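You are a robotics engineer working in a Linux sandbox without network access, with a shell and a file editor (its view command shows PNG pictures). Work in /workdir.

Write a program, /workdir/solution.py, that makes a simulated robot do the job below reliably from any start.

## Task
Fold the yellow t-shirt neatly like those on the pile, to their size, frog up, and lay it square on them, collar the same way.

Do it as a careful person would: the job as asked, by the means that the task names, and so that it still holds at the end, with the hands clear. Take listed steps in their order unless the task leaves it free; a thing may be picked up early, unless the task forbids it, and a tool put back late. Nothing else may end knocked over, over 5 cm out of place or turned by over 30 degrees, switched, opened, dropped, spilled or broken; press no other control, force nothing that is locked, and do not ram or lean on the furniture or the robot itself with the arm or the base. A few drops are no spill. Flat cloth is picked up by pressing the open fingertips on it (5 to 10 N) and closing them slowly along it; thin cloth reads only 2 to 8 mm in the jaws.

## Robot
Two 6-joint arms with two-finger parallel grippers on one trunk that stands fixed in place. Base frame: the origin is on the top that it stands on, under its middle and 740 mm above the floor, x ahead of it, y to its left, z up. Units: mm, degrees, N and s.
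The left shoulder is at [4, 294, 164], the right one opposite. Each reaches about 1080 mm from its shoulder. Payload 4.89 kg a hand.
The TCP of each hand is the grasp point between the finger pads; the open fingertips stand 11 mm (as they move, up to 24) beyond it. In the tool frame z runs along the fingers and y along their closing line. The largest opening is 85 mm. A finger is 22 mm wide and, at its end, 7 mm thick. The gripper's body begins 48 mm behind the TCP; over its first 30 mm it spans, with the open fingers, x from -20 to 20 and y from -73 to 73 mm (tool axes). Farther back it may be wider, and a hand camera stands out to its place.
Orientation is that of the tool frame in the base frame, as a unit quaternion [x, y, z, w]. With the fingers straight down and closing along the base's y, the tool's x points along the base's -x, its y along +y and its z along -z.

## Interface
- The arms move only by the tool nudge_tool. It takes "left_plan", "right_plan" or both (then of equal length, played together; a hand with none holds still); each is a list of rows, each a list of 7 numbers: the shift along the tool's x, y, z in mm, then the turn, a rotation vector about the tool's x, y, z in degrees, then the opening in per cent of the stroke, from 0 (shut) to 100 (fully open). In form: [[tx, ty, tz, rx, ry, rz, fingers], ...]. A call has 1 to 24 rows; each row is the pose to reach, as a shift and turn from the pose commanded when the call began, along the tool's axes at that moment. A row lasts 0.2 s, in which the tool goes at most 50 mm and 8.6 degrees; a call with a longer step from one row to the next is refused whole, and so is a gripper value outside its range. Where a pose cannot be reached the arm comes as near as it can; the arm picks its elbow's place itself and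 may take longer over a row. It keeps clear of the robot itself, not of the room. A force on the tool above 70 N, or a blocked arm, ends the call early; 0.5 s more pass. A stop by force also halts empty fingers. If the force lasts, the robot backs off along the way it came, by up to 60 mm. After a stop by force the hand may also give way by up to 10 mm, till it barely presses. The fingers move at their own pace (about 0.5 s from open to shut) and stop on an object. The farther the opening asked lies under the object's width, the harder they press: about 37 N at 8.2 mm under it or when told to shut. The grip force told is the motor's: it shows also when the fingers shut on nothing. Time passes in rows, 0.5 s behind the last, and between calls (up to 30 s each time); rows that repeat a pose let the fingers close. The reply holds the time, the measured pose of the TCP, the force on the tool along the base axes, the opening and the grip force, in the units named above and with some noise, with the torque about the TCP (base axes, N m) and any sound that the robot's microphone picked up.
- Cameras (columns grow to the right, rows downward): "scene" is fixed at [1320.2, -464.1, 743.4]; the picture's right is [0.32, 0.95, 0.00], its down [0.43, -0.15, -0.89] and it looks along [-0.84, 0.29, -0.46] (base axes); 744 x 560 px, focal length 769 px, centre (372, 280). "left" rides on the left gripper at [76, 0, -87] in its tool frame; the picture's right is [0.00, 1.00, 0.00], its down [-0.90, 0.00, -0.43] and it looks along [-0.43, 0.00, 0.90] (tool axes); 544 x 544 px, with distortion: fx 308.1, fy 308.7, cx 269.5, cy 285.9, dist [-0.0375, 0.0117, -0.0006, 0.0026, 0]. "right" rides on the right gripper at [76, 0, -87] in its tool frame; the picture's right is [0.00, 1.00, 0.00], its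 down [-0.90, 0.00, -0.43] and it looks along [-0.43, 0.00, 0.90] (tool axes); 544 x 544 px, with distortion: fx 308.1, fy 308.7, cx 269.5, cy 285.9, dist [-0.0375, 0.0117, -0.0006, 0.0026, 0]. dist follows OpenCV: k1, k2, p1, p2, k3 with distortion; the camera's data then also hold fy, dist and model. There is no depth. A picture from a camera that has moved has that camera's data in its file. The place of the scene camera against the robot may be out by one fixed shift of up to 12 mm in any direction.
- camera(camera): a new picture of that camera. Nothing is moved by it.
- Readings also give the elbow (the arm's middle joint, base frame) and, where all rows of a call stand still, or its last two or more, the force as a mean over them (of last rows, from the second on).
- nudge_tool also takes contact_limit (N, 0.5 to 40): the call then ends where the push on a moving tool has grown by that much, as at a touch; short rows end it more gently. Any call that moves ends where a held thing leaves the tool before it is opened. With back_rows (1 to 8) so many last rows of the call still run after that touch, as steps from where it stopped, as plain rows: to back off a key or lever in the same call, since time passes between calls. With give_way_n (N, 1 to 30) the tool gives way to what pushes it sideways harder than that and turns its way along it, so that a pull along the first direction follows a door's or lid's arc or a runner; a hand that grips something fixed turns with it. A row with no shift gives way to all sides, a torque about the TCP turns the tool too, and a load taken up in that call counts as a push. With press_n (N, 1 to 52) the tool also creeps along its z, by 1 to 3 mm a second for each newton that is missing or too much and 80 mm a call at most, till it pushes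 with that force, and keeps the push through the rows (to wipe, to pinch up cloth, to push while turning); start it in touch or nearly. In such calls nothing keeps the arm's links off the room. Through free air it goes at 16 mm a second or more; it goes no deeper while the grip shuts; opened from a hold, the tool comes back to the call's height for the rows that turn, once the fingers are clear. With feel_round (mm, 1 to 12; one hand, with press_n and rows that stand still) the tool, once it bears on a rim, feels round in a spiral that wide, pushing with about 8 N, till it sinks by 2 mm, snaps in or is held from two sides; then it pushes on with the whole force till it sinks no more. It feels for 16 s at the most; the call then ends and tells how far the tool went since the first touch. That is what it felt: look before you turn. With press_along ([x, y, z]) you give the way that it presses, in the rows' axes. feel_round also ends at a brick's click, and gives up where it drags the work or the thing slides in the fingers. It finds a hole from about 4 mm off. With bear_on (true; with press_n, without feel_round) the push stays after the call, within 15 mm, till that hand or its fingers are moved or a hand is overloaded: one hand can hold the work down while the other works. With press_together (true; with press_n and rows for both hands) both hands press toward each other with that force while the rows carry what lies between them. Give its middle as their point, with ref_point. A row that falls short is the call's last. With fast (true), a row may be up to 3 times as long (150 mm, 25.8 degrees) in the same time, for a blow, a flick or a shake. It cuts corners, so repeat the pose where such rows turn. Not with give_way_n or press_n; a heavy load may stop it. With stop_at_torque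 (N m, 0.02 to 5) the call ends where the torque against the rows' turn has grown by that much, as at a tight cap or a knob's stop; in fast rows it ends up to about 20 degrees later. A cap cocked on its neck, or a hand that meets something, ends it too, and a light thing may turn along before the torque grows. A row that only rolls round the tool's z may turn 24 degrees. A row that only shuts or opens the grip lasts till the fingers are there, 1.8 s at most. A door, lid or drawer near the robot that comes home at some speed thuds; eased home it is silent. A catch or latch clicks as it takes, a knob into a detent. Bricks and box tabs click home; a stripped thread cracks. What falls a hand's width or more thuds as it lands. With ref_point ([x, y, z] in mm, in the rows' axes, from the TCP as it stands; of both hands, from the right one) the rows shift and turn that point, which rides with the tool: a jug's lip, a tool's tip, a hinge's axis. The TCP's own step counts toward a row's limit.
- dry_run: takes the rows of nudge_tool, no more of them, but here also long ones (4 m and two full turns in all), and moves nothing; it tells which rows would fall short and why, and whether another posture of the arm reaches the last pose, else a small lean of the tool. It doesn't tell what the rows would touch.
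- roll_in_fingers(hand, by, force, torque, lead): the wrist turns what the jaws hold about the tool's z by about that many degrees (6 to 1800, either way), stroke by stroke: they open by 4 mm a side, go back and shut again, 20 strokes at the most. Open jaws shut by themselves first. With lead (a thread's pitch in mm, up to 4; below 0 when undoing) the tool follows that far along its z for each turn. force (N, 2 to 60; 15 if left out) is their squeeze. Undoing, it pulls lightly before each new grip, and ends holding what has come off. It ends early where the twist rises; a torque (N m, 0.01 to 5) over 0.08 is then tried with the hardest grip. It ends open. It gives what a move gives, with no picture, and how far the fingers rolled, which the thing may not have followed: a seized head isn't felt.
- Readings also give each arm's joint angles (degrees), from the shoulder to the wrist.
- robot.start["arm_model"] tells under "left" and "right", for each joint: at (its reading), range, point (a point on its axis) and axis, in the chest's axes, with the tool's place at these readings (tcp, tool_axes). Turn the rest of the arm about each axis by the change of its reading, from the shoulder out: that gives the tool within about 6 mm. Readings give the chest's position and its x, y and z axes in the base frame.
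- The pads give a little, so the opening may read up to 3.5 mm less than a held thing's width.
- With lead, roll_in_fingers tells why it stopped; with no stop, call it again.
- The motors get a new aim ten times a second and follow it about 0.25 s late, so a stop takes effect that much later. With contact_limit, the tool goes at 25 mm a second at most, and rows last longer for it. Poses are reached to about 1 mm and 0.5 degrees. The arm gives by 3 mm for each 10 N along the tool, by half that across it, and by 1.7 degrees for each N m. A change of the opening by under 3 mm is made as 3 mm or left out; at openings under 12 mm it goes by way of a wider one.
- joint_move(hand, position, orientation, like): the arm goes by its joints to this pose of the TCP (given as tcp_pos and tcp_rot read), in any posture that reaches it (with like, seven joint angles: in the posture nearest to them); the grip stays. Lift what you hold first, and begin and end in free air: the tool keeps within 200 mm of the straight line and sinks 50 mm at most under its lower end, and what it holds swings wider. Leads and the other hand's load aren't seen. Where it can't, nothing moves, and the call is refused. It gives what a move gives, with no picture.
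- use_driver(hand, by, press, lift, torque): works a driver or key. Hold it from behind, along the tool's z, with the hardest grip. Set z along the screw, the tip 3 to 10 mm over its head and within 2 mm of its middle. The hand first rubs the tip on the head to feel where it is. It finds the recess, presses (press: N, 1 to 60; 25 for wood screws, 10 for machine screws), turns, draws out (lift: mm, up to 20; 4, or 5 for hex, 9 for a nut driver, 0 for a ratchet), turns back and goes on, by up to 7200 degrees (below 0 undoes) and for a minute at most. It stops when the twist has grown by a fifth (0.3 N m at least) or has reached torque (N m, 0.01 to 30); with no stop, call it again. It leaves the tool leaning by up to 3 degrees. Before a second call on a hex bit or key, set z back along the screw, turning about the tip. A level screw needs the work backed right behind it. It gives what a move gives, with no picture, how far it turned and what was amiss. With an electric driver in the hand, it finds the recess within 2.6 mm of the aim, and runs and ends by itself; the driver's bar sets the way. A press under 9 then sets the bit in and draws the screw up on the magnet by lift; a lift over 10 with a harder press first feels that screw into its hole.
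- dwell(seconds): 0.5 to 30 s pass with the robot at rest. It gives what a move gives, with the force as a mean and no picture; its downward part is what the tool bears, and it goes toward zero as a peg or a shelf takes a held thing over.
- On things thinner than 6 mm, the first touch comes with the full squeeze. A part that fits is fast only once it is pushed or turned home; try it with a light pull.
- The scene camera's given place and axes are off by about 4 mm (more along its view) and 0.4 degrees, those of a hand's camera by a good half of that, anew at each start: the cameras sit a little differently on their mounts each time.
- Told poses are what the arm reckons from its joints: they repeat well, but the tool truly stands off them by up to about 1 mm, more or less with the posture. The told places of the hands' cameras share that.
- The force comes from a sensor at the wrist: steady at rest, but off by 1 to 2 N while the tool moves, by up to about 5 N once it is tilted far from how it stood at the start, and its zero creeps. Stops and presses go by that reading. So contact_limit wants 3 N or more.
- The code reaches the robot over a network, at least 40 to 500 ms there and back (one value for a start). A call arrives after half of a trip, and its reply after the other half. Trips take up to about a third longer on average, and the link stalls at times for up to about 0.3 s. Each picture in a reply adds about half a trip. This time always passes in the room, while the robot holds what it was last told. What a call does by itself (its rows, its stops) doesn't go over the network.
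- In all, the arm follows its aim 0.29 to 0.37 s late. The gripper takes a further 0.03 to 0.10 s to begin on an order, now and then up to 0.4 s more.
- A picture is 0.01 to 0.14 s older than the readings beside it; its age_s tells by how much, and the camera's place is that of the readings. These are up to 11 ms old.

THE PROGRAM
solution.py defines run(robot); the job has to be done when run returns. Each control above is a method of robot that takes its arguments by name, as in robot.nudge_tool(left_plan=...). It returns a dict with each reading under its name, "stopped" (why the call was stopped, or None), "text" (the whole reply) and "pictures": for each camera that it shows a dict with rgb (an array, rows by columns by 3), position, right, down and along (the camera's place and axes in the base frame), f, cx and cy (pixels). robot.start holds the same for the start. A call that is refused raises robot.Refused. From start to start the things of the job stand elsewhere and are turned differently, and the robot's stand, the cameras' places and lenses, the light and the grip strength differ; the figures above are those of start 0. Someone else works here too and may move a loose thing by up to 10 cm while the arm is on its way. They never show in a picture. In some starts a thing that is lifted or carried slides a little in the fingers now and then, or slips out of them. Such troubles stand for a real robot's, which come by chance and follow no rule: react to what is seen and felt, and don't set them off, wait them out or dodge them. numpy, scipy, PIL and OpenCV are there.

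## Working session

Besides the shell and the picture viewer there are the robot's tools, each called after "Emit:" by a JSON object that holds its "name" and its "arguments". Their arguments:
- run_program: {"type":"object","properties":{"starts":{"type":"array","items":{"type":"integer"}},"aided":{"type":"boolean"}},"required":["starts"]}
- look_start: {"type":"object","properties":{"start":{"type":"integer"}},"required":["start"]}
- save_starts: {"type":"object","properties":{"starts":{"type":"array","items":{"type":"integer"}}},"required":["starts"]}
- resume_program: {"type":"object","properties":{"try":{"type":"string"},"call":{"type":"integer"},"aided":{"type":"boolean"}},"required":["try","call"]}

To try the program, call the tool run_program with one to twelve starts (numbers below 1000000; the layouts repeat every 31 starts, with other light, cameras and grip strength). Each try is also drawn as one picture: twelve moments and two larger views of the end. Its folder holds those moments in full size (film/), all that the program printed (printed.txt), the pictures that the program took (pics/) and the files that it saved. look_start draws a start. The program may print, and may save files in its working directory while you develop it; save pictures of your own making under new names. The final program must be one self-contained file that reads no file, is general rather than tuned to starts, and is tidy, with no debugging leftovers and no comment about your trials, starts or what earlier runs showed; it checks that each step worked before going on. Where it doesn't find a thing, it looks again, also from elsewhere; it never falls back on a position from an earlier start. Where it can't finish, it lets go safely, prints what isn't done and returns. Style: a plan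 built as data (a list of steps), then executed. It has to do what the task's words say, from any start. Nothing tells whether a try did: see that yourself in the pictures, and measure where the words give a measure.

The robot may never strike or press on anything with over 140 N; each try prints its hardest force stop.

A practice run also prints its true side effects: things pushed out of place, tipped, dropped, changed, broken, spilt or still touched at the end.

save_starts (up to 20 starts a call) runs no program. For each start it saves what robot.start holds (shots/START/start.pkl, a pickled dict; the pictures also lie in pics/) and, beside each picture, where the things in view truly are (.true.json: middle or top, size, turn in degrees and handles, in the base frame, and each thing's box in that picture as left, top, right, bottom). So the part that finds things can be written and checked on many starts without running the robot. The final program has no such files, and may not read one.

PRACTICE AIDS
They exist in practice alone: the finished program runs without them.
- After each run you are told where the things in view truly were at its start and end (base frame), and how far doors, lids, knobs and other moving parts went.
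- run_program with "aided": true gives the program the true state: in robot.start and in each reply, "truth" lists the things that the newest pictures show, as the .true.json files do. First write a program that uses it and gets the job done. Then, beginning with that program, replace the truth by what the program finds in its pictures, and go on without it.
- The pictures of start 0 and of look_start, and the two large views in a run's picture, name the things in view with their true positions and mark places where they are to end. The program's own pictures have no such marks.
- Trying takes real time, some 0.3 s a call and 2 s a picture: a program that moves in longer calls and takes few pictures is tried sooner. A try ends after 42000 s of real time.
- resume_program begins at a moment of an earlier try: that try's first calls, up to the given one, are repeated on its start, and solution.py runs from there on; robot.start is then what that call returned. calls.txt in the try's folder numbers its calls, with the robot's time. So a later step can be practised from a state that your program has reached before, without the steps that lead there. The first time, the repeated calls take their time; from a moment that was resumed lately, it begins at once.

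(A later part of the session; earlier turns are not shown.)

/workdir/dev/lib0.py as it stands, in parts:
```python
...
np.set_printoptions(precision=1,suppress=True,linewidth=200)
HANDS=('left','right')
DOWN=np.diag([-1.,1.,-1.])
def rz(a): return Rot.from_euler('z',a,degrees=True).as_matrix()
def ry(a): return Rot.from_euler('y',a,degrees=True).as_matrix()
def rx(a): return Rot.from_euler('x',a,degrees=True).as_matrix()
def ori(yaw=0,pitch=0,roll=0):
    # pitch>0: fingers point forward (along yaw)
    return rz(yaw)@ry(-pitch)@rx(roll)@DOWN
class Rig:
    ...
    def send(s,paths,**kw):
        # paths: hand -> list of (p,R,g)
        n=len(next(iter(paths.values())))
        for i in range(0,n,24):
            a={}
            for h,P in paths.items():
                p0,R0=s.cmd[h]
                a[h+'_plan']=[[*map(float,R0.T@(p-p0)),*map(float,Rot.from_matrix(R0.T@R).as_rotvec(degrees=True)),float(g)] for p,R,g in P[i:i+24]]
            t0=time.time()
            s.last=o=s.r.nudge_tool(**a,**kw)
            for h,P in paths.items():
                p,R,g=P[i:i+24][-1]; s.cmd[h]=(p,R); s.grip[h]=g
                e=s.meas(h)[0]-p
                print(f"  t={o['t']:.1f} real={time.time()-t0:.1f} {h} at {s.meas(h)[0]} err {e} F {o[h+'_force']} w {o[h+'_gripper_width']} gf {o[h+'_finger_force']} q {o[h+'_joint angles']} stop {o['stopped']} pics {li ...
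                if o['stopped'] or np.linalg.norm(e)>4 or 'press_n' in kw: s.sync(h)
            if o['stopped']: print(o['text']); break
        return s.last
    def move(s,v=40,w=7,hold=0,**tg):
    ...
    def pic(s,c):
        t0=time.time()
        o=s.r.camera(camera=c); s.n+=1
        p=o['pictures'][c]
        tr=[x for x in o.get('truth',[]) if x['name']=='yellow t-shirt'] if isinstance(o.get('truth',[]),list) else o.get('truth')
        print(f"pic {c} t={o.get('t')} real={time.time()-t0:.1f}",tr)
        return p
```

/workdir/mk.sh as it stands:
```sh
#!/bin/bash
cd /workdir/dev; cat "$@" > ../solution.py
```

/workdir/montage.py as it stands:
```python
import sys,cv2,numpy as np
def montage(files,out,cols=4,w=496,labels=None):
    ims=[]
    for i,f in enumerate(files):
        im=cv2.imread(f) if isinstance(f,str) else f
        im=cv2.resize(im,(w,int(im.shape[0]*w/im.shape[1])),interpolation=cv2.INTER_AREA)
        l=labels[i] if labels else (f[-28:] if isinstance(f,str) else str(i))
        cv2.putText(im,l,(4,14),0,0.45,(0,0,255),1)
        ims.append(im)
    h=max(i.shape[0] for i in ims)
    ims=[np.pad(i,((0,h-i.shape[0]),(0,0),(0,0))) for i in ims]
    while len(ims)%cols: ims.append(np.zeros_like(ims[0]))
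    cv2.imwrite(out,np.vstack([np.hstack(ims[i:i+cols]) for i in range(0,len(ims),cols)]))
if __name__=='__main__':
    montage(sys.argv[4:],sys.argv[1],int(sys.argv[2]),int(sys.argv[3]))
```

Emit:
{"name": "run_program", "arguments": {"starts": [0,3,6], "aided": true}}

```text
start 0: the program ran to its end; ended at 13 s after 8 calls; force stops 0; side effects: party tee is still touched; picture: runs/005_start0/film.png
truly, at the start (base frame, mm): yellow t-shirt middle [414.0, -74.0, 26.0], its own corners (two of the hem, then the upper outer ends) [[395.0, -73.0, 1.0], [445.0, -117.0, 1.0], [477.0, -145.0, 5.0], [329.0, -24.0, 1.0]], the middle of its top edge [450.0, -183.0, 1.0], 24% lying open; empty portion cup middle [534.0, -584.0, 15.0], turned 90.0 degrees; empty portion cup middle [590.0, -610.0, 15.0], turned 90.0 degrees; empty portion cup middle [450.0, -616.0, 15.0], turned 90.0 degrees; empty baking case middle [580.0, -720.0, 15.0], turned 90.0 degrees; empty baking case middle [488.0, -706.0, 15.0], turned 90.0 degrees; sprinkle dish middle [320.0, -620.0, 23.0], turned 90.0 degrees
truly, at the end (base frame, mm): yellow t-shirt middle [429.0, 117.0, 244.0], its own corners (two of the hem, then the upper outer ends) [[476.0, 146.0, 184.0], [376.0, 185.0, 26.0], [461.0, 210.0, 92.0], [405.0, 37.0, 426.0]], the middle of its top edge [434.0, 11.0, 239.0], 17% lying open
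, 71.1, 88.8, 36.1] stop None pics []
  t=11.7 real=96.4 right at [ 398.4 -292.2  468.6] err [-1.6  7.8 -1.4] F [3.5, 25.7, -0.1] w 6.8 gf 37.1 q [-1.9, -18.2, 0.0, 86.9, 69.1, 88.9, -0.7] stop None pics []
pic scene t=None real=4.1 [{'name': 'yellow t-shirt', 'centre': [407.0, -173.0, 348.0], 'corners': [[375.0, -288.0, 457.0], [434.0, -315.0, 431.0], [421.0, -10.0, 441.0], [378.0, -1.0, 459.0]], 'top_z': 469.0, 'own_corners': [[430.0, -36.0, 181.0], [399.0, -212.0, 130.0], [365.0, -255.0, 319.0], [401.0, -23.0, 443.0]], 'lies_open': 0.12, 'neck': [399.0, -283.0, 426.0]}]
  t=13.0 real=33.2 left at [401.6  47.3 469.9] err [ 1.6  7.3 -0.1] F [-0.2, -0.3, -0.7] w 3.6 gf 28.0 q [32.7, 2.4, 0.0, 69.2, 71.4, 91.1, 33.6] stop stopped in row 4 (right hand): the held thing left the tool; the commanded pose is now the measured one pics []
  t=13.0 real=33.2 right at [ 400.1 -346.1  470.2] err [ 0.1 -6.1  0.2] F [-0.6, -0.2, -0.4] w 0.0 gf 7.7 q [-9.5, -19.1, 0.0, 87.1, 67.8, 91.2, -10.1] stop stopped in row 4 (right hand): the held thing left the tool; the commanded pose is now the measured one pics []
t: 13.0
left_tcp_pos: [401.6, 47.3, 469.9]
left_tcp_rot: [-0.008, 1.0, 0.009, 0.003]
left_force: [-0.2, -0.3, -0.7]
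left_mean force: [-0.31, -2.28, -1.07]
left_ft_torque: [0.08, -0.04, 0.0]
left_gripper_width: 3.6
left_finger_force: 28.0
left_joint angles: [32.7, 2.4, 0.0, 69.2, 71.4, 91.1, 33.6]
left_elbow: [71.0, 405.0, 588.9]
right_tcp_pos: [400.1, -346.1, 470.2]
right_tcp_rot: [-0.005, 1.0, -0.01, -0.003]
right_force: [-0.6, -0.2, -0.4]
right_mean force: [0.03, 1.41, -0.14]
right_ft_torque: [0.02, -0.08, -0.01]
right_gripper_width: 0.0
right_finger_force: 7.7
right_joint angles: [-9.5, -19.1, 0.0, 87.1, 67.8, 91.2, -10.1]
right_elbow: [-76.0, -390.0, 566.0]
left joints allow a turn about the tool's z of: [200.0, -140.0]
right joints allow a turn about the tool's z of: [180.0, -160.0]
chest position: [-0.0, 0.1, 164.0]
chest axes: [[1.0, 0.0, 0.0], [0.0, 1.0, 0.0], [0.0, 0.0, 1.0]]
stopped in row 4 (right hand): the held thing left the tool; the commanded pose is now the measured one
pic scene t=None real=3.3 [{'name': 'yellow t-shirt', 'centre': [434.0, 118.0, 251.0], 'corners': [[339.0, 181.0, 106.0], [413.0, -6.0, 279.0], [511.0, 72.0, 233.0], [483.0, 231.0, 125.0]], 'top_z': 468.0, 'own_corners': [[483.0, 175.0, 193.0], [373.0, 193.0, 36.0], [494.0, 220.0, 116.0], [404.0, 38.0, 426.0]], 'lies_open': 0.2, 'neck': [436.0, 25.0, 240.0]}]
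wall 1798424922.9252734

start 3: the program ran to its end; ended at 24 s after 10 calls; force stops 0; side effects: party tee is still touched; picture: runs/005_start3/film.png
truly, at the start (base frame, mm): yellow t-shirt middle [345.0, -120.0, 26.0], its own corners (two of the hem, then the upper outer ends) [[327.0, -114.0, 1.0], [363.0, -171.0, 1.0], [387.0, -206.0, 5.0], [276.0, -49.0, 1.0]], the middle of its top edge [350.0, -235.0, 1.0], 24% lying open; folded yellow t-shirt middle [342.0, 301.0, 31.0], turned 70.0 degrees; empty portion cup middle [534.0, -584.0, 15.0], turned 90.0 degrees; folded yellow t-shirt middle [348.0, 306.0, 10.0], turned 68.0 degrees
truly, at the end (base frame, mm): yellow t-shirt middle [418.0, -139.0, 19.0], its own corners (two of the hem, then the upper outer ends) [[348.0, -191.0, 10.0], [428.0, -263.0, 1.0], [460.0, -343.0, 4.0], [380.0, 53.0, 21.0]], the middle of its top edge [373.0, -153.0, 34.0], 30% lying open; folded yellow t-shirt middle [342.0, 301.0, 31.0], turned 70.0 degrees; folded yellow t-shirt middle [348.0, 306.0, 10.0], turned 68.0 degrees
ow a turn about the tool's z of: [80.0, -260.0]
chest position: [0.0, 0.1, 164.0]
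chest axes: [[1.0, 0.0, 0.0001], [0.0, 1.0, 0.0], [-0.0001, 0.0, 1.0]]
pic right t=None real=7.3 [{'name': 'yellow t-shirt', 'centre': [344.0, -120.0, 25.0], 'corners': [[241.0, -35.0, 4.0], [330.0, -239.0, 2.0], [458.0, -151.0, 5.0], [405.0, -39.0, 31.0]], 'top_z': 72.0, 'own_corners': [[327.0, -114.0, 1.0], [363.0, -170.0, 1.0], [386.0, -206.0, 6.0], [260.0, -60.0, 1.0]], 'lies_open': 0.23, 'neck': [348.0, -234.0, 1.0]}]
  t=17.6 real=94.8 right at [ 381.6 -329.1  597.8] err [ 1.6  0.9 -2.2] F [0.0, 0.2, -0.9] w 3.5 gf 36.8 q [-7.7, -11.5, 0.0, 59.9, 48.0, 90.2, -7.6] stop None pics []
pic scene t=None real=5.7 [{'name': 'yellow t-shirt', 'centre': [406.0, -325.0, 372.0], 'corners': [[370.0, -229.0, 241.0], [384.0, -410.0, 340.0], [443.0, -394.0, 295.0], [431.0, -234.0, 178.0]], 'top_z': 600.0, 'own_corners': [[355.0, -346.0, 307.0], [431.0, -253.0, 159.0], [441.0, -335.0, 172.0], [383.0, -336.0, 571.0]], 'lies_open': 0.11, 'neck': [380.0, -382.0, 388.0]}]
pic left t=None real=9.0 [{'name': 'yellow t-shirt', 'centre': [410.0, -337.0, 372.0], 'corners': [[369.0, -265.0, 242.0], [378.0, -414.0, 343.0], [455.0, -399.0, 286.0], [454.0, -279.0, 158.0]], 'top_z': 600.0, 'own_corners': [[363.0, -350.0, 306.0], [447.0, -288.0, 156.0], [452.0, -364.0, 173.0], [382.0, -336.0, 571.0]], 'lies_open': 0.11, 'neck': [378.0, -384.0, 389.0]}]
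  t=23.2 real=100.9 right at [379.8  59.8  46.8] err [-0.2 -0.2 -3.2] F [0.2, -0.1, -0.1] w 3.5 gf 36.6 q [42.8, 23.8, 0.0, 108.4, 131.9, 89.7, 42.9] stop None pics []
  t=23.2 real=100.9 left at [349.8 250.5 450.3] err [-0.2  0.5  0.3] F [0.9, 0.0, -0.2] w 85.0 gf 0.0 q [-7.9, -18.0, 0.0, 88.3, 52.8, 72.2, -8.1] stop None pics []
pic scene t=None real=6.5 [{'name': 'yellow t-shirt', 'centre': [418.0, -139.0, 19.0], 'corners': [[373.0, -301.0, 6.0], [460.0, -343.0, 4.0], [409.0, 58.0, 32.0], [359.0, 65.0, 31.0]], 'top_z': 56.0, 'own_corners': [[348.0, -191.0, 10.0], [428.0, -263.0, 1.0], [460.0, -343.0, 4.0], [380.0, 53.0, 21.0]], 'lies_open': 0.3, 'neck': [373.0, -153.0, 34.0]}]
pic left t=None real=8.1 [{'name': 'yellow t-shirt', 'centre': [418.0, -139.0, 19.0], 'corners': [[373.0, -301.0, 6.0], [460.0, -343.0, 4.0], [409.0, 58.0, 32.0], [359.0, 65.0, 31.0]], 'top_z': 56.0, 'own_corners': [[348.0, -191.0, 10.0], [428.0, -263.0, 1.0], [460.0, -343.0, 4.0], [380.0, 53.0, 21.0]], 'lies_open': 0.3, 'neck': [373.0, -153.0, 34.0]}]
wall 1798425057.2122407

start 6: the program ran to its end; ended at 20 s after 10 calls; force stops 0; side effects: party tee is still touched; picture: runs/005_start6/film.png
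truly, at the start (base frame, mm): yellow t-shirt middle [366.0, -32.0, 26.0], its own corners (two of the hem, then the upper outer ends) [[348.0, -29.0, 1.0], [391.0, -80.0, 1.0], [418.0, -112.0, 5.0], [289.0, 29.0, 1.0]], the middle of its top edge [386.0, -146.0, 1.0], 24% lying open; empty portion cup middle [534.0, -584.0, 15.0], turned 90.0 degrees; empty portion cup middle [590.0, -610.0, 15.0], turned 90.0 degrees; empty portion cup middle [450.0, -616.0, 15.0], turned 90.0 degrees; empty baking case middle [488.0, -706.0, 15.0], turned 90.0 degrees; sprinkle dish middle [320.0, -620.0, 23.0], turned 90.0 degrees; empty baking case middle [580.0, -720.0, 15.0], turned 90.0 degrees; empty baking case middle [396.0, -732.0, 15.0], turned 90.0 degrees
truly, at the end (base frame, mm): yellow t-shirt middle [356.0, -132.0, 18.0], its own corners (two of the hem, then the upper outer ends) [[337.0, -72.0, 54.0], [350.0, -16.0, 44.0], [235.0, -222.0, 1.0], [442.0, -303.0, 18.0]], the middle of its top edge [313.0, -281.0, 11.0], 34% lying open; folded yellow t-shirt middle [280.0, 315.0, 31.0], turned 112.0 degrees; folded yellow t-shirt middle [277.0, 323.0, 10.0], turned 110.0 degrees
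w a turn about the tool's z of: [130.0, -210.0]
chest position: [-0.1, -0.2, 164.0]
chest axes: [[1.0, 0.0, 0.0001], [0.0, 1.0, 0.0], [-0.0001, 0.0, 1.0]]
pic right t=None real=3.5 [{'name': 'yellow t-shirt', 'centre': [368.0, -33.0, 25.0], 'corners': [[253.0, 42.0, 8.0], [351.0, -146.0, 8.0], [485.0, -49.0, 10.0], [416.0, 48.0, 43.0]], 'top_z': 73.0, 'own_corners': [[348.0, -29.0, 1.0], [396.0, -75.0, 1.0], [421.0, -111.0, 5.0], [289.0, 29.0, 1.0]], 'lies_open': 0.23, 'neck': [386.0, -146.0, 1.0]}]
  t=14.5 real=101.4 right at [ 379.9 -326.3  599. ] err [-0.1  3.7 -1. ] F [-0.5, -0.5, -1.1] w 4.4 gf 26.1 q [-7.0, -11.7, 0.0, 60.0, 48.2, 90.5, -6.8] stop None pics []
pic scene t=None real=2.4 [{'name': 'yellow t-shirt', 'centre': [357.0, -315.0, 364.0], 'corners': [[253.0, -341.0, 256.0], [350.0, -412.0, 454.0], [412.0, -265.0, 193.0], [369.0, -225.0, 214.0]], 'top_z': 593.0, 'own_corners': [[336.0, -392.0, 447.0], [357.0, -375.0, 515.0], [262.0, -336.0, 247.0], [394.0, -331.0, 177.0]], 'lies_open': 0.11, 'neck': [330.0, -303.0, 199.0]}]
pic left t=None real=3.7 [{'name': 'yellow t-shirt', 'centre': [355.0, -321.0, 364.0], 'corners': [[248.0, -343.0, 259.0], [349.0, -417.0, 458.0], [407.0, -290.0, 189.0], [364.0, -238.0, 211.0]], 'top_z': 593.0, 'own_corners': [[334.0, -396.0, 450.0], [356.0, -377.0, 516.0], [257.0, -339.0, 250.0], [390.0, -345.0, 178.0]], 'lies_open': 0.11, 'neck': [329.0, -316.0, 199.0]}]
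  t=19.5 real=93.7 right at [380.   60.1  47.2] err [ 0.   0.1 -2.8] F [-0.2, -1.0, 0.3] w 4.4 gf 26.0 q [43.0, 23.9, 0.0, 108.1, 131.6, 90.2, 43.2] stop None pics []
  t=19.5 real=93.7 left at [350.3 250.1 450.4] err [0.3 0.1 0.4] F [0.6, -0.3, 0.7] w 85.2 gf 0.1 q [-7.8, -17.9, 0.0, 88.3, 52.8, 72.2, -7.8] stop None pics []
pic scene t=None real=2.5 [{'name': 'yellow t-shirt', 'centre': [356.0, -132.0, 18.0], 'corners': [[335.0, 54.0, 27.0], [292.0, -282.0, 5.0], [442.0, -303.0, 18.0], [402.0, 60.0, 29.0]], 'top_z': 73.0, 'own_corners': [[336.0, -72.0, 53.0], [350.0, -16.0, 45.0], [235.0, -222.0, 1.0], [442.0, -303.0, 18.0]], 'lies_open': 0.34, 'neck': [313.0, -281.0, 11.0]}]
pic left t=None real=3.7 [{'name': 'yellow t-shirt', 'centre': [356.0, -132.0, 18.0], 'corners': [[335.0, 54.0, 27.0], [292.0, -282.0, 5.0], [442.0, -303.0, 18.0], [402.0, 60.0, 29.0]], 'top_z': 74.0, 'own_corners': [[337.0, -71.0, 54.0], [350.0, -16.0, 45.0], [235.0, -222.0, 1.0], [442.0, -303.0, 18.0]], 'lies_open': 0.34, 'neck': [313.0, -281.0, 11.0]}]
wall 1798424959.8798008
```

```bash
cd /workdir; for s in 0 3 6; do grep -E "^wall|real=" runs/005_start$s/printed.txt | grep -v "^pic" | cut -c1-150; echo; done; python3 montage.py view/a.png 5 390 $(ls runs/005_start*/pics/*.png | grep -v /000_)
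```

```text
wall 1798424628.830621
  t=2.9 real=13.2 left at [311.8 -28.4  45.4] err [-0.2 -0.4  0.4] F [0.2, -0.4, 0.2] w 42.8 gf 0.2 q [45.5, 17.1, 0.0, 119.0, 136.0, 89.9, 10.7] stop
  t=2.9 real=13.2 right at [ 467.2 -168.    45.1] err [-0.8  0.   0.1] F [-0.4, 0.0, 0.3] w 42.4 gf 0.0 q [15.4, 13.2, 0.0, 124.7, 137.8, 89.9, 50.3] 
  t=8.0 real=130.6 left at [312.4 -27.7  28.3] err [  0.4   0.3 -16.7] F [0.9, 0.4, 7.3] w 3.6 gf 28.7 q [45.6, 19.0, 0.0, 120.2, 139.5, 90.3, 10.4] s
  t=8.0 real=130.6 right at [ 468.1 -167.6   28.8] err [  0.1   0.4 -16.2] F [0.6, 1.1, 6.0] w 4.0 gf 28.9 q [15.4, 15.3, 0.0, 125.3, 140.6, 89.8, 50.
  t=11.7 real=96.4 left at [401.3  -7.7 467.9] err [ 1.3 -7.7 -2.1] F [-3.8, -25.6, -1.2] w 4.0 gf 30.7 q [36.7, 8.0, 0.0, 63.4, 71.1, 88.8, 36.1] sto
  t=11.7 real=96.4 right at [ 398.4 -292.2  468.6] err [-1.6  7.8 -1.4] F [3.5, 25.7, -0.1] w 6.8 gf 37.1 q [-1.9, -18.2, 0.0, 86.9, 69.1, 88.9, -0.7]
  t=13.0 real=33.2 left at [401.6  47.3 469.9] err [ 1.6  7.3 -0.1] F [-0.2, -0.3, -0.7] w 3.6 gf 28.0 q [32.7, 2.4, 0.0, 69.2, 71.4, 91.1, 33.6] stop
  t=13.0 real=33.2 right at [ 400.1 -346.1  470.2] err [ 0.1 -6.1  0.2] F [-0.6, -0.2, -0.4] w 0.0 gf 7.7 q [-9.5, -19.1, 0.0, 87.1, 67.8, 91.2, -10.1
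wall 1798424922.9252734

wall 1798424628.8064218
  t=3.0 real=7.7 left at [349.8 120.6 419.9] err [-0.2  0.6 -0.1] F [2.7, -0.8, 0.4] w 85.0 gf 0.0 q [-5.9, -23.4, 0.0, 107.8, 61.7, 36.8, -9.5] stop 
  t=3.0 real=7.7 right at [258.  -48.3 149.6] err [-1.   0.2 -0.4] F [0.3, -0.2, 0.1] w 42.9 gf 0.1 q [43.4, -5.4, 0.0, 125.3, 119.9, 90.1, 93.8] stop
  t=4.5 real=7.5 right at [258.6 -48.2  45.6] err [-0.4  0.3  0.6] F [0.1, -0.1, -0.1] w 42.9 gf 0.1 q [43.4, 6.2, 0.0, 133.5, 139.7, 90.0, 93.7] stop
  t=12.8 real=180.8 right at [259.1 -48.6  28.6] err [  0.1  -0.1 -16.4] F [1.2, 0.5, 5.9] w 3.5 gf 37.1 q [43.3, 8.6, 0.0, 134.6, 143.6, 90.1, 93.6] 
  t=17.6 real=94.8 right at [ 381.6 -329.1  597.8] err [ 1.6  0.9 -2.2] F [0.0, 0.2, -0.9] w 3.5 gf 36.8 q [-7.7, -11.5, 0.0, 59.9, 48.0, 90.2, -7.6] 
  t=23.2 real=100.9 right at [379.8  59.8  46.8] err [-0.2 -0.2 -3.2] F [0.2, -0.1, -0.1] w 3.5 gf 36.6 q [42.8, 23.8, 0.0, 108.4, 131.9, 89.7, 42.9] 
  t=23.2 real=100.9 left at [349.8 250.5 450.3] err [-0.2  0.5  0.3] F [0.9, 0.0, -0.2] w 85.0 gf 0.0 q [-7.9, -18.0, 0.0, 88.3, 52.8, 72.2, -8.1] sto
wall 1798425057.2122407

wall 1798424628.8338985
  t=3.5 real=8.9 left at [350.3 119.8 420.3] err [ 0.3 -0.2  0.3] F [1.1, -0.4, 0.7] w 85.2 gf 0.0 q [-5.8, -23.5, 0.0, 107.9, 62.2, 36.8, -8.8] stop 
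  t=3.5 real=8.9 right at [463.6 -43.9 149.8] err [ 0.3  0.2 -0.2] F [0.0, -0.6, 0.1] w 42.8 gf 0.2 q [28.9, 12.3, 0.0, 106.4, 118.8, 90.0, 37.1] stop
  t=5.0 real=9.0 right at [463.9 -43.9  44.6] err [ 0.6  0.2 -0.4] F [-0.4, -0.4, 0.4] w 42.8 gf 0.0 q [28.9, 21.3, 0.0, 113.1, 134.5, 90.0, 37.1] sto
  t=10.1 real=102.2 right at [463.7 -44.3  29. ] err [  0.4  -0.2 -16. ] F [-0.1, -0.3, 5.9] w 4.4 gf 26.4 q [28.8, 22.8, 0.0, 113.9, 137.0, 89.8, 36.
  t=14.5 real=101.4 right at [ 379.9 -326.3  599. ] err [-0.1  3.7 -1. ] F [-0.5, -0.5, -1.1] w 4.4 gf 26.1 q [-7.0, -11.7, 0.0, 60.0, 48.2, 90.5, -6.
  t=19.5 real=93.7 right at [380.   60.1  47.2] err [ 0.   0.1 -2.8] F [-0.2, -1.0, 0.3] w 4.4 gf 26.0 q [43.0, 23.9, 0.0, 108.1, 131.6, 90.2, 43.2] s
  t=19.5 real=93.7 left at [350.3 250.1 450.4] err [0.3 0.1 0.4] F [0.6, -0.3, 0.7] w 85.2 gf 0.1 q [-7.8, -17.9, 0.0, 88.3, 52.8, 72.2, -7.8] stop No
wall 1798424959.8798008
```

View /workdir/view/a.png

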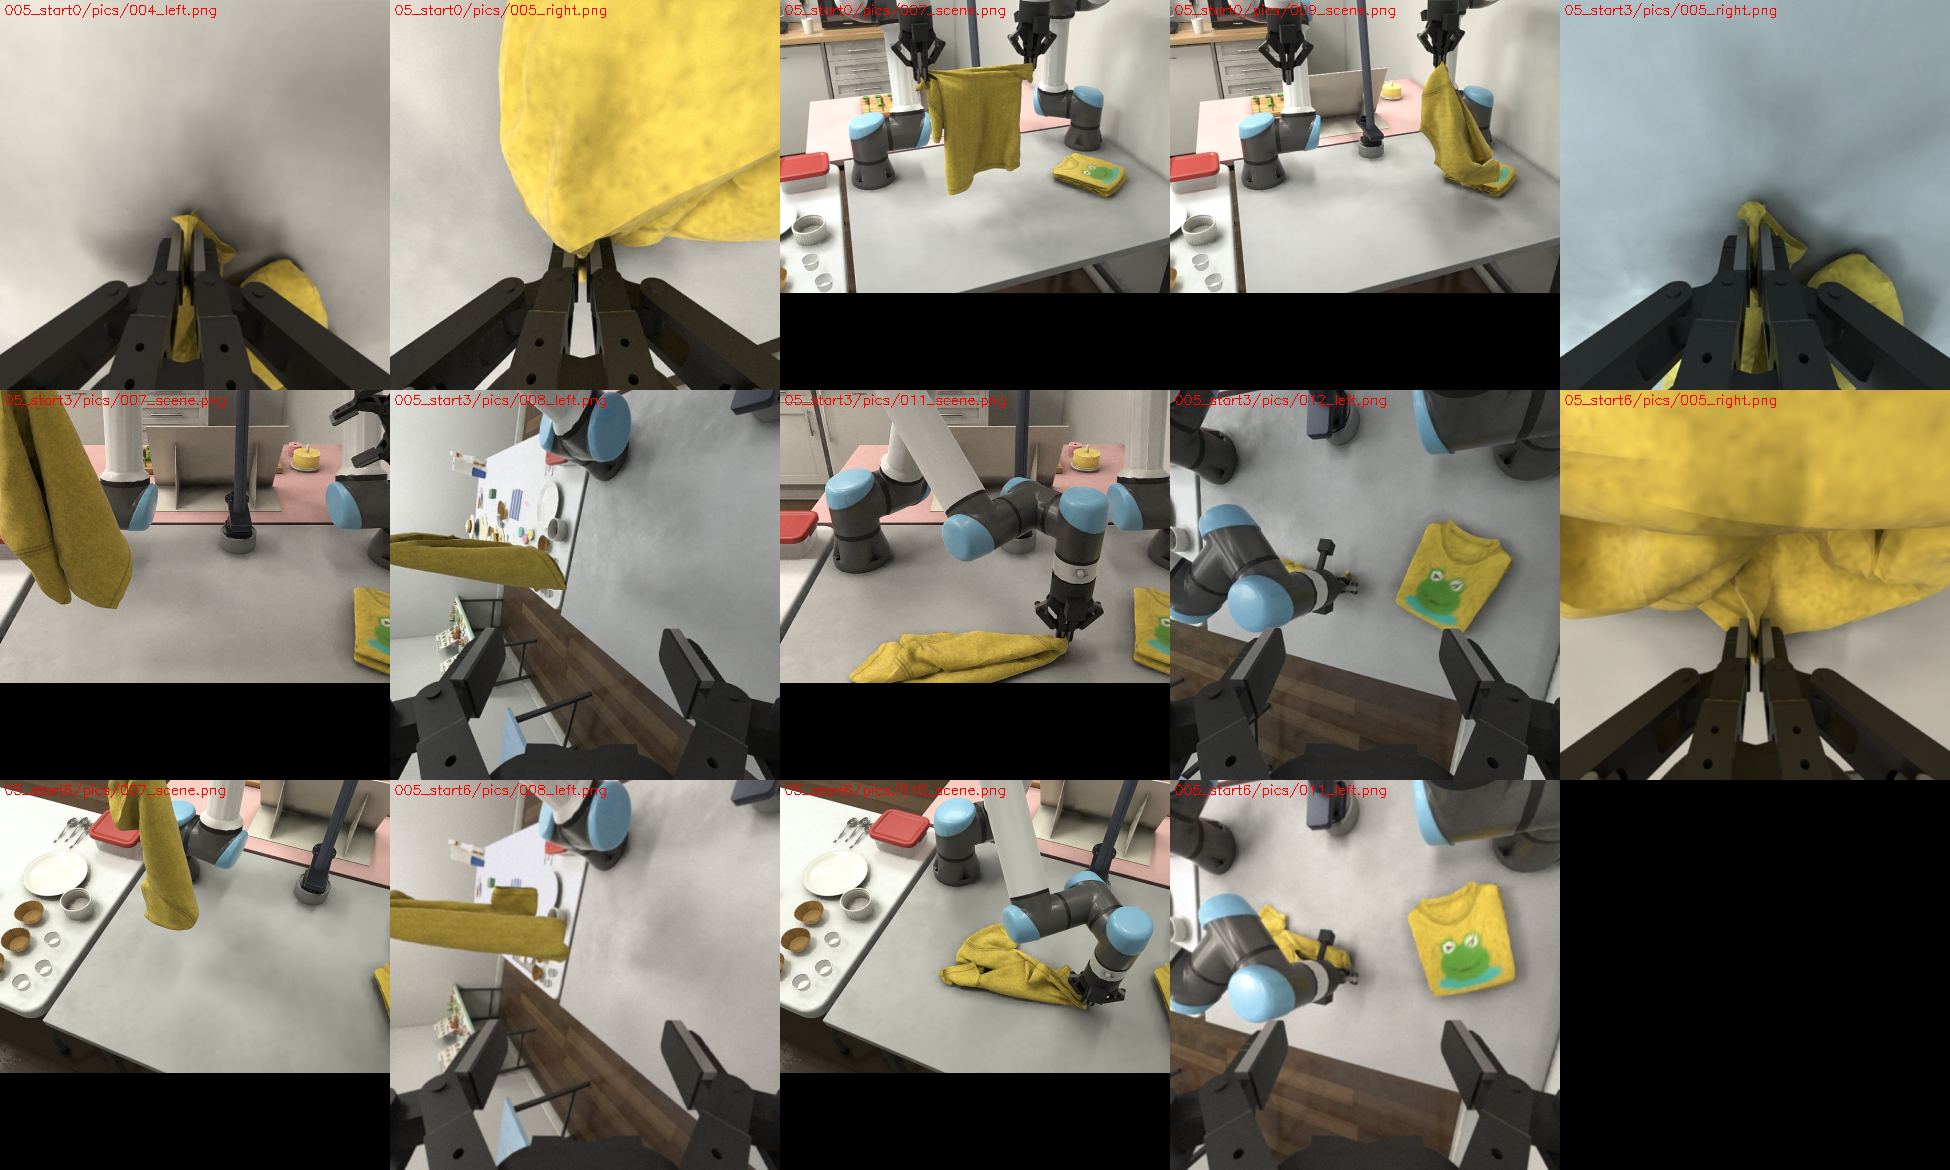

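```bash
cd /workdir/dev; python3 - <<'E'
s=open('lib0.py').read()
s=s.replace("HANDS=('left','right')","""HANDS=('left','right')
def log(*a):
    with open('log.txt','a') as f: print(*a,file=f)
""")
s=s.replace('print(f"  t=','log(f"  t=').replace("print(o['text']); break","break").replace(" pics {list(o.get('pictures',{}))}","")
s=s.replace("""        print(f"pic {c} t={o.get('t')} real={time.time()-t0:.1f}",tr)""","""        log("PIC",c,json.dumps(tr[0] if tr else None))
        if tr: s.T=tr[0]""")
open('lib0.py','w').write(s)
E
cat > e3.py <<'E'
def wrap(a,m=360): return (a+m/2)%m-m/2
def ang(v): return np.degrees(np.arctan2(v[1],v[0]))
def unit(v): v=np.array(v,float); return v/np.linalg.norm(v)
def pinch(g,pts,w=45,z0=38):
    g.move(v=48,w=8.4,**{h:[([*p,130],ori(y),w),([*p,z0],None,w)] for h,(p,y) in pts.items()})
    paths={h:[(*g.cmd[h],w)]*1+[(*g.cmd[h],w*(1-i/4)) for i in range(1,5)]+[(*g.cmd[h],0)]*1 for h in pts}
    g.send(paths,press_n=7)
def look(g,s):
    n,f=('right','left') if s>0 else ('left','right')
    g.move(v=48,w=8.4,**{n:([400,-s*200,430],ori(0,-15),100),f:([380,s*230,400],ori(0,-15),100)})
    g.pic(n); g.pic(f)
def run(robot):
    log('wall',time.time())
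    g=Rig(robot); T=[x for x in robot.start['truth'] if x['name']=='yellow t-shirt'][0]; c=np.array(T['centre'][:2]); oc=np.array(T['own_corners'])[:,:2]
    s=1 if c[1]<0 else -1
    n,f=('right','left') if s>0 else ('left','right')
    ref=np.array([[395.0, -73.0], [445.0, -117.0], [477.0, -145.0], [329.0, -24.0]])
    a=ang(oc[2]-oc[3])-ang(ref[2]-ref[3])
    M=lambda p: c+rz(a)[:2,:2]@(np.array(p)-[414,-74])
    look(g,s)
    p,y=M([312,-28]),wrap(-35+a,180)
    pinch(g,{n:(p,y)})
    g.move(v=48,w=8.4,hold=3,**{n:[([*p,200],None,0),([400,-s*330,540],ori(y),0)]})
    g.pic('scene')
    g.move(v=48,w=8.4,**{n:[([400,-s*360,440],None,0),([400,-s*200,200],None,0),([400,s*10,35],None,0),(None,None,50),([400,s*10,120],None,50)]})
    look(g,s)
    oc=np.array(g.T['own_corners'])[:,:2]; neck=np.array(g.T['neck'][:2])
    A,B=(oc[2],oc[3]) if oc[2][1]>oc[3][1] else (oc[3],oc[2])
    cc=np.array(g.T['centre'][:2])
    A=A+12*unit(cc-A); B=B+12*unit(cc-B)
    y=wrap(ang(A-B)-90)
    pinch(g,{'left':(A,y),'right':(B,y)})
    d=np.linalg.norm(A-B); y0=-s*140
    g.move(v=48,w=8.4,left=[([*A,120],None,0),([350,y0+d/2,440],ori(0),0)],right=[([*B,120],None,0),([350,y0-d/2,440],ori(0),0)])
    g.move(v=5,contact_limit=4,left=([350,y0+215,440],None,0),right=([350,y0-215,440],None,0))
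    g.pic('left'); g.pic('right'); g.pic('scene')
    yl,yr=g.cmd['left'][0][1]-2,g.cmd['right'][0][1]+2
    P=[(150,400),(150,330),(300,150),(520,32)]
    g.move(v=48,left=[([x,yl,z],None,0) for x,z in P]+[(None,None,45),([520,yl,120],None,45)],right=[([x,yr,z],None,0) for x,z in P]+[(None,None,45),([520,yr,120],None,45)])
    look(g,s)
    g.pic('scene')
    log('wall',time.time())
E
/workdir/mk.sh lib0.py e3.py
```

```text
(no output)
```

Emit:
{"name": "run_program", "arguments": {"starts": [0,1,3,4,6,8,10,11,18,21,22,24], "aided": true}}

```text
start 0: the program ran to its end; ended at 44 s after 23 calls; force stops 0; side effects: none; picture: runs/006_start0/film.png
truly, at the start (base frame, mm): yellow t-shirt middle [414.0, -74.0, 26.0], its own corners (two of the hem, then the upper outer ends) [[395.0, -73.0, 1.0], [445.0, -117.0, 1.0], [477.0, -145.0, 5.0], [329.0, -24.0, 1.0]], the middle of its top edge [450.0, -183.0, 1.0], 24% lying open; empty portion cup middle [534.0, -584.0, 15.0], turned 90.0 degrees; empty portion cup middle [590.0, -610.0, 15.0], turned 90.0 degrees; empty portion cup middle [450.0, -616.0, 15.0], turned 90.0 degrees; empty baking case middle [580.0, -720.0, 15.0], turned 90.0 degrees; empty baking case middle [488.0, -706.0, 15.0], turned 90.0 degrees; sprinkle dish middle [320.0, -620.0, 23.0], turned 90.0 degrees
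truly, at the end (base frame, mm): yellow t-shirt middle [228.0, -130.0, 20.0], its own corners (two of the hem, then the upper outer ends) [[239.0, -12.0, 1.0], [218.0, -266.0, 3.0], [238.0, -339.0, 12.0], [218.0, 108.0, 11.0]], the middle of its top edge [191.0, -133.0, 3.0], 30% lying open; folded yellow t-shirt middle [299.0, 287.0, 31.0], turned 125.0 degrees; folded yellow t-shirt middle [297.0, 298.0, 10.0], turned 122.0 degrees

start 1: the program ran to its end; ended at 53 s after 23 calls; force stops 0; side effects: none; picture: runs/006_start1/film.png
truly, at the start (base frame, mm): yellow t-shirt middle [229.0, 79.0, 26.0], its own corners (two of the hem, then the upper outer ends) [[245.0, 68.0, 1.0], [228.0, 133.0, 1.0], [217.0, 174.0, 5.0], [272.0, -10.0, 1.0]], the middle of its top edge [261.0, 190.0, 1.0], 24% lying open; lid middle [590.0, 645.0, 66.0], turned -90.0 degrees; sprinkle dish middle [280.0, 620.0, 23.0], turned -90.0 degrees; take-home box middle [590.0, 645.0, 34.0], turned -90.0 degrees; side plate middle [370.0, 760.0, 10.0], turned -90.0 degrees
truly, at the end (base frame, mm): yellow t-shirt middle [210.0, 68.0, 20.0], its own corners (two of the hem, then the upper outer ends) [[204.0, -85.0, 2.0], [223.0, 160.0, 2.0], [247.0, 292.0, 3.0], [226.0, -102.0, 51.0]], the middle of its top edge [272.0, 79.0, 2.0], 30% lying open; folded yellow t-shirt middle [160.0, -185.0, 31.0], turned -87.0 degrees

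start 3: the program crashed; ended at 36 s after 13 calls; force stops 0; side effects: party tee is still touched; picture: runs/006_start3/film.png
truly, at the start (base frame, mm): yellow t-shirt middle [345.0, -120.0, 26.0], its own corners (two of the hem, then the upper outer ends) [[327.0, -114.0, 1.0], [363.0, -171.0, 1.0], [387.0, -206.0, 5.0], [276.0, -49.0, 1.0]], the middle of its top edge [350.0, -235.0, 1.0], 24% lying open; folded yellow t-shirt middle [342.0, 301.0, 31.0], turned 70.0 degrees; empty portion cup middle [534.0, -584.0, 15.0], turned 90.0 degrees; folded yellow t-shirt middle [348.0, 306.0, 10.0], turned 68.0 degrees
truly, at the end (base frame, mm): yellow t-shirt middle [433.0, -226.0, 12.0], its own corners (two of the hem, then the upper outer ends) [[380.0, -254.0, 1.0], [500.0, -309.0, 2.0], [440.0, -394.0, 1.0], [380.0, -49.0, 1.0]], the middle of its top edge [368.0, -238.0, 2.0], 35% lying open; folded yellow t-shirt middle [342.0, 301.0, 31.0], turned 70.0 degrees; folded yellow t-shirt middle [348.0, 306.0, 10.0], turned 68.0 degrees
Traceback (most recent call last):
  File "solution.py", line 97, in run
    pinch(g,{'left':(A,y),'right':(B,y)})
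    ~~~~~^^^^^^^^^^^^^^^^^^^^^^^^^^^^^^^^
  File "solution.py", line 72, in pinch
    g.send(paths,press_n=7)
    ~~~~~~^^^^^^^^^^^^^^^^^
  File "solution.py", line 32, in send
    s.last=o=s.r.nudge_tool(**a,**kw)
             ~~~~~~~~~~~~~~^^^^^^^^^^
Refused: the controller broke the call off; the robot may have moved

start 4: the program crashed; ended at 32 s after 13 calls; force stops 0; side effects: party tee is still touched; picture: runs/006_start4/film.png
truly, at the start (base frame, mm): yellow t-shirt middle [410.0, -81.0, 26.0], its own corners (two of the hem, then the upper outer ends) [[395.0, -69.0, 1.0], [408.0, -135.0, 1.0], [416.0, -176.0, 5.0], [372.0, 10.0, 1.0]], the middle of its top edge [371.0, -190.0, 1.0], 24% lying open; folded yellow t-shirt middle [309.0, 293.0, 31.0], turned 72.0 degrees; empty portion cup middle [534.0, -584.0, 15.0], turned 90.0 degrees; folded yellow t-shirt middle [313.0, 299.0, 10.0], turned 69.0 degrees; empty portion cup middle [450.0, -616.0, 15.0], turned 90.0 degrees; empty portion cup middle [590.0, -610.0, 15.0], turned 90.0 degrees
truly, at the end (base frame, mm): yellow t-shirt middle [419.0, -224.0, 13.0], its own corners (two of the hem, then the upper outer ends) [[362.0, -230.0, 1.0], [492.0, -312.0, 2.0], [426.0, -371.0, 0.0], [376.0, -17.0, 1.0]], the middle of its top edge [352.0, -233.0, 6.0], 34% lying open; sprinkle dish middle [320.0, -620.0, 23.0], turned 90.0 degrees; folded yellow t-shirt middle [309.0, 293.0, 31.0], turned 72.0 degrees; folded yellow t-shirt middle [313.0, 299.0, 10.0], turned 69.0 degrees; side plate middle [230.0, -760.0, 10.0], turned 90.0 degrees
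Traceback (most recent call last):
  File "solution.py", line 97, in run
    pinch(g,{'left':(A,y),'right':(B,y)})
    ~~~~~^^^^^^^^^^^^^^^^^^^^^^^^^^^^^^^^
  File "solution.py", line 72, in pinch
    g.send(paths,press_n=7)
    ~~~~~~^^^^^^^^^^^^^^^^^
  File "solution.py", line 32, in send
    s.last=o=s.r.nudge_tool(**a,**kw)
             ~~~~~~~~~~~~~~^^^^^^^^^^
Refused: the controller broke the call off; the robot may have moved

start 6: the program ran to its end; ended at 40 s after 23 calls; force stops 0; side effects: none; picture: runs/006_start6/film.png
truly, at the start (base frame, mm): yellow t-shirt middle [366.0, -32.0, 26.0], its own corners (two of the hem, then the upper outer ends) [[348.0, -29.0, 1.0], [391.0, -80.0, 1.0], [418.0, -112.0, 5.0], [289.0, 29.0, 1.0]], the middle of its top edge [386.0, -146.0, 1.0], 24% lying open; empty portion cup middle [534.0, -584.0, 15.0], turned 90.0 degrees; empty portion cup middle [590.0, -610.0, 15.0], turned 90.0 degrees; empty portion cup middle [450.0, -616.0, 15.0], turned 90.0 degrees; empty baking case middle [488.0, -706.0, 15.0], turned 90.0 degrees; sprinkle dish middle [320.0, -620.0, 23.0], turned 90.0 degrees; empty baking case middle [580.0, -720.0, 15.0], turned 90.0 degrees; empty baking case middle [396.0, -732.0, 15.0], turned 90.0 degrees
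truly, at the end (base frame, mm): yellow t-shirt middle [232.0, -284.0, 16.0], its own corners (two of the hem, then the upper outer ends) [[329.0, -84.0, 4.0], [251.0, -326.0, 1.0], [200.0, -496.0, 1.0], [234.0, -126.0, 38.0]], the middle of its top edge [180.0, -357.0, 6.0], 32% lying open; folded yellow t-shirt middle [280.0, 315.0, 31.0], turned 112.0 degrees; folded yellow t-shirt middle [277.0, 323.0, 10.0], turned 110.0 degrees

start 8: the program crashed; ended at 37 s after 13 calls; force stops 0; side effects: party tee is still touched; picture: runs/006_start8/film.png
truly, at the start (base frame, mm): yellow t-shirt middle [418.0, -143.0, 26.0], its own corners (two of the hem, then the upper outer ends) [[401.0, -135.0, 1.0], [430.0, -195.0, 1.0], [448.0, -233.0, 5.0], [359.0, -64.0, 1.0]], the middle of its top edge [408.0, -258.0, 1.0], 24% lying open; empty portion cup middle [534.0, -584.0, 15.0], turned 90.0 degrees; empty portion cup middle [590.0, -610.0, 15.0], turned 90.0 degrees; empty portion cup middle [450.0, -616.0, 15.0], turned 90.0 degrees; folded yellow t-shirt middle [374.0, 317.0, 31.0], turned 108.0 degrees
truly, at the end (base frame, mm): yellow t-shirt middle [432.0, -224.0, 14.0], its own corners (two of the hem, then the upper outer ends) [[390.0, -242.0, 1.0], [492.0, -330.0, 1.0], [440.0, -386.0, 0.0], [383.0, -43.0, 3.0]], the middle of its top edge [373.0, -236.0, 2.0], 34% lying open; folded yellow t-shirt middle [374.0, 317.0, 31.0], turned 108.0 degrees; folded yellow t-shirt middle [372.0, 321.0, 10.0], turned 105.0 degrees
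Traceback (most recent call last):
  File "solution.py", line 97, in run
    pinch(g,{'left':(A,y),'right':(B,y)})
    ~~~~~^^^^^^^^^^^^^^^^^^^^^^^^^^^^^^^^
  File "solution.py", line 72, in pinch
    g.send(paths,press_n=7)
    ~~~~~~^^^^^^^^^^^^^^^^^
  File "solution.py", line 32, in send
    s.last=o=s.r.nudge_tool(**a,**kw)
             ~~~~~~~~~~~~~~^^^^^^^^^^
Refused: the controller broke the call off; the robot may have moved

start 10: the program ran to its end; ended at 39 s after 23 calls; force stops 0; side effects: none; picture: runs/006_start10/film.png
truly, at the start (base frame, mm): yellow t-shirt middle [388.0, -61.0, 26.0], its own corners (two of the hem, then the upper outer ends) [[369.0, -57.0, 1.0], [411.0, -109.0, 1.0], [437.0, -142.0, 5.0], [313.0, 3.0, 1.0]], the middle of its top edge [403.0, -175.0, 1.0], 24% lying open; empty portion cup middle [534.0, -584.0, 15.0], turned 90.0 degrees; empty portion cup middle [590.0, -610.0, 15.0], turned 90.0 degrees; empty portion cup middle [450.0, -616.0, 15.0], turned 90.0 degrees; folded yellow t-shirt middle [424.0, 325.0, 31.0], turned 109.0 degrees; folded yellow t-shirt middle [422.0, 330.0, 10.0], turned 107.0 degrees; empty baking case middle [488.0, -706.0, 15.0], turned 90.0 degrees; sprinkle dish middle [320.0, -620.0, 23.0], turned 90.0 degrees; empty baking case middle [580.0, -720.0, 15.0], turned 90.0 degrees
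truly, at the end (base frame, mm): yellow t-shirt middle [238.0, -150.0, 16.0], its own corners (two of the hem, then the upper outer ends) [[234.0, 19.0, 2.0], [254.0, -229.0, 2.0], [219.0, -379.0, 5.0], [269.0, 68.0, 16.0]], the middle of its top edge [158.0, -162.0, 2.0], 31% lying open; folded yellow t-shirt middle [424.0, 325.0, 31.0], turned 109.0 degrees; folded yellow t-shirt middle [422.0, 330.0, 10.0], turned 107.0 degrees

start 11: the program crashed; ended at 37 s after 13 calls; force stops 0; side effects: party tee is still touched; picture: runs/006_start11/film.png
truly, at the start (base frame, mm): yellow t-shirt middle [311.0, -60.0, 26.0], its own corners (two of the hem, then the upper outer ends) [[294.0, -52.0, 1.0], [326.0, -111.0, 1.0], [347.0, -148.0, 5.0], [247.0, 16.0, 1.0]], the middle of its top edge [308.0, -175.0, 1.0], 24% lying open; empty portion cup middle [534.0, -584.0, 15.0], turned 90.0 degrees; empty portion cup middle [590.0, -610.0, 15.0], turned 90.0 degrees; folded yellow t-shirt middle [403.0, 326.0, 31.0], turned 106.0 degrees; empty portion cup middle [450.0, -616.0, 15.0], turned 90.0 degrees; folded yellow t-shirt middle [401.0, 329.0, 10.0], turned 104.0 degrees; empty baking case middle [580.0, -720.0, 15.0], turned 90.0 degrees; empty baking case middle [488.0, -706.0, 15.0], turned 90.0 degrees; sprinkle dish middle [320.0, -620.0, 23.0], turned 90.0 degrees; empty baking case middle [396.0, -732.0, 15.0], turned 90.0 degrees
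truly, at the end (base frame, mm): yellow t-shirt middle [433.0, -218.0, 13.0], its own corners (two of the hem, then the upper outer ends) [[353.0, -220.0, 2.0], [482.0, -299.0, 1.0], [447.0, -383.0, 1.0], [375.0, -36.0, 2.0]], the middle of its top edge [367.0, -226.0, 10.0], 32% lying open; empty portion cup middle [534.0, -584.0, 15.0], turned 90.0 degrees; empty portion cup middle [450.0, -616.0, 15.0], turned 90.0 degrees; empty portion cup middle [590.0, -610.0, 15.0], turned 90.0 degrees; sprinkle dish middle [320.0, -620.0, 23.0], turned 90.0 degrees; empty baking case middle [488.0, -706.0, 15.0], turned 90.0 degrees; folded yellow t-shirt middle [403.0, 326.0, 31.0], turned 106.0 degrees; empty baking case middle [396.0, -732.0, 15.0], turned 90.0 degrees; folded yellow t-shirt middle [401.0, 329.0, 10.0], turned 104.0 degrees; empty baking case middle [580.0, -720.0, 15.0], turned 90.0 degrees; side plate middle [230.0, -760.0, 10.0], turned 90.0 degrees
Traceback (most recent call last):
  File "solution.py", line 97, in run
    pinch(g,{'left':(A,y),'right':(B,y)})
    ~~~~~^^^^^^^^^^^^^^^^^^^^^^^^^^^^^^^^
  File "solution.py", line 72, in pinch
    g.send(paths,press_n=7)
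    ~~~~~~^^^^^^^^^^^^^^^^^
  File "solution.py", line 32, in send
    s.last=o=s.r.nudge_tool(**a,**kw)
             ~~~~~~~~~~~~~~^^^^^^^^^^
Refused: the controller broke the call off; the robot may have moved

start 18: the program ran to its end; ended at 51 s after 23 calls; force stops 0; side effects: none; picture: runs/006_start18/film.png
truly, at the start (base frame, mm): yellow t-shirt middle [405.0, -146.0, 26.0], its own corners (two of the hem, then the upper outer ends) [[389.0, -136.0, 1.0], [408.0, -200.0, 1.0], [421.0, -240.0, 5.0], [359.0, -59.0, 1.0]], the middle of its top edge [377.0, -258.0, 1.0], 24% lying open; empty portion cup middle [534.0, -584.0, 15.0], turned 90.0 degrees; empty portion cup middle [590.0, -610.0, 15.0], turned 90.0 degrees; empty portion cup middle [450.0, -616.0, 15.0], turned 90.0 degrees; empty baking case middle [580.0, -720.0, 15.0], turned 90.0 degrees; empty baking case middle [488.0, -706.0, 15.0], turned 90.0 degrees; folded yellow t-shirt middle [415.0, 320.0, 31.0], turned 103.0 degrees; folded yellow t-shirt middle [413.0, 322.0, 10.0], turned 101.0 degrees; sprinkle dish middle [320.0, -620.0, 23.0], turned 90.0 degrees; empty baking case middle [396.0, -732.0, 15.0], turned 90.0 degrees
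truly, at the end (base frame, mm): yellow t-shirt middle [217.0, -182.0, 19.0], its own corners (two of the hem, then the upper outer ends) [[227.0, 5.0, 2.0], [161.0, -242.0, 2.0], [172.0, -410.0, 12.0], [195.0, 1.0, 1.0]], the middle of its top edge [152.0, -223.0, 15.0], 29% lying open; folded yellow t-shirt middle [415.0, 320.0, 31.0], turned 103.0 degrees; folded yellow t-shirt middle [413.0, 322.0, 10.0], turned 101.0 degrees

start 21: the program ran to its end; ended at 44 s after 23 calls; force stops 0; side effects: none; picture: runs/006_start21/film.png
truly, at the start (base frame, mm): yellow t-shirt middle [293.0, 128.0, 26.0], its own corners (two of the hem, then the upper outer ends) [[310.0, 120.0, 1.0], [283.0, 181.0, 1.0], [265.0, 219.0, 5.0], [351.0, 47.0, 1.0]], the middle of its top edge [306.0, 243.0, 1.0], 24% lying open; lid middle [590.0, 645.0, 66.0], turned -90.0 degrees; take-home box middle [590.0, 645.0, 34.0], turned -90.0 degrees; sprinkle dish middle [280.0, 620.0, 23.0], turned -90.0 degrees; side plate middle [370.0, 760.0, 10.0], turned -90.0 degrees; teaspoon middle [566.0, 793.0, 7.0], turned -4.0 degrees
truly, at the end (base frame, mm): yellow t-shirt middle [211.0, 46.0, 13.0], its own corners (two of the hem, then the upper outer ends) [[156.0, 55.0, 2.0], [210.0, 247.0, 4.0], [320.0, 228.0, 1.0], [149.0, -153.0, 31.0]], the middle of its top edge [238.0, 22.0, 2.0], 42% lying open; folded yellow t-shirt middle [294.0, -326.0, 31.0], turned -122.0 degrees; folded yellow t-shirt middle [287.0, -328.0, 10.0], turned -125.0 degrees

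start 22: the program ran to its end; ended at 41 s after 23 calls; force stops 0; side effects: pressed on wallx+ with the arm or base; picture: runs/006_start22/film.png
truly, at the start (base frame, mm): yellow t-shirt middle [245.0, 144.0, 26.0], its own corners (two of the hem, then the upper outer ends) [[264.0, 139.0, 1.0], [223.0, 192.0, 1.0], [197.0, 226.0, 5.0], [320.0, 79.0, 1.0]], the middle of its top edge [231.0, 258.0, 1.0], 24% lying open; lid middle [590.0, 645.0, 66.0], turned -90.0 degrees
truly, at the end (base frame, mm): yellow t-shirt middle [245.0, 178.0, 18.0], its own corners (two of the hem, then the upper outer ends) [[256.0, 25.0, 2.0], [249.0, 291.0, 1.0], [266.0, 405.0, 10.0], [249.0, -55.0, 12.0]], the middle of its top edge [317.0, 184.0, 2.0], 32% lying open; folded yellow t-shirt middle [327.0, -313.0, 31.0], turned -122.0 degrees; folded yellow t-shirt middle [319.0, -315.0, 10.0], turned -125.0 degrees

start 24: the simulator could not run this start; take another
```

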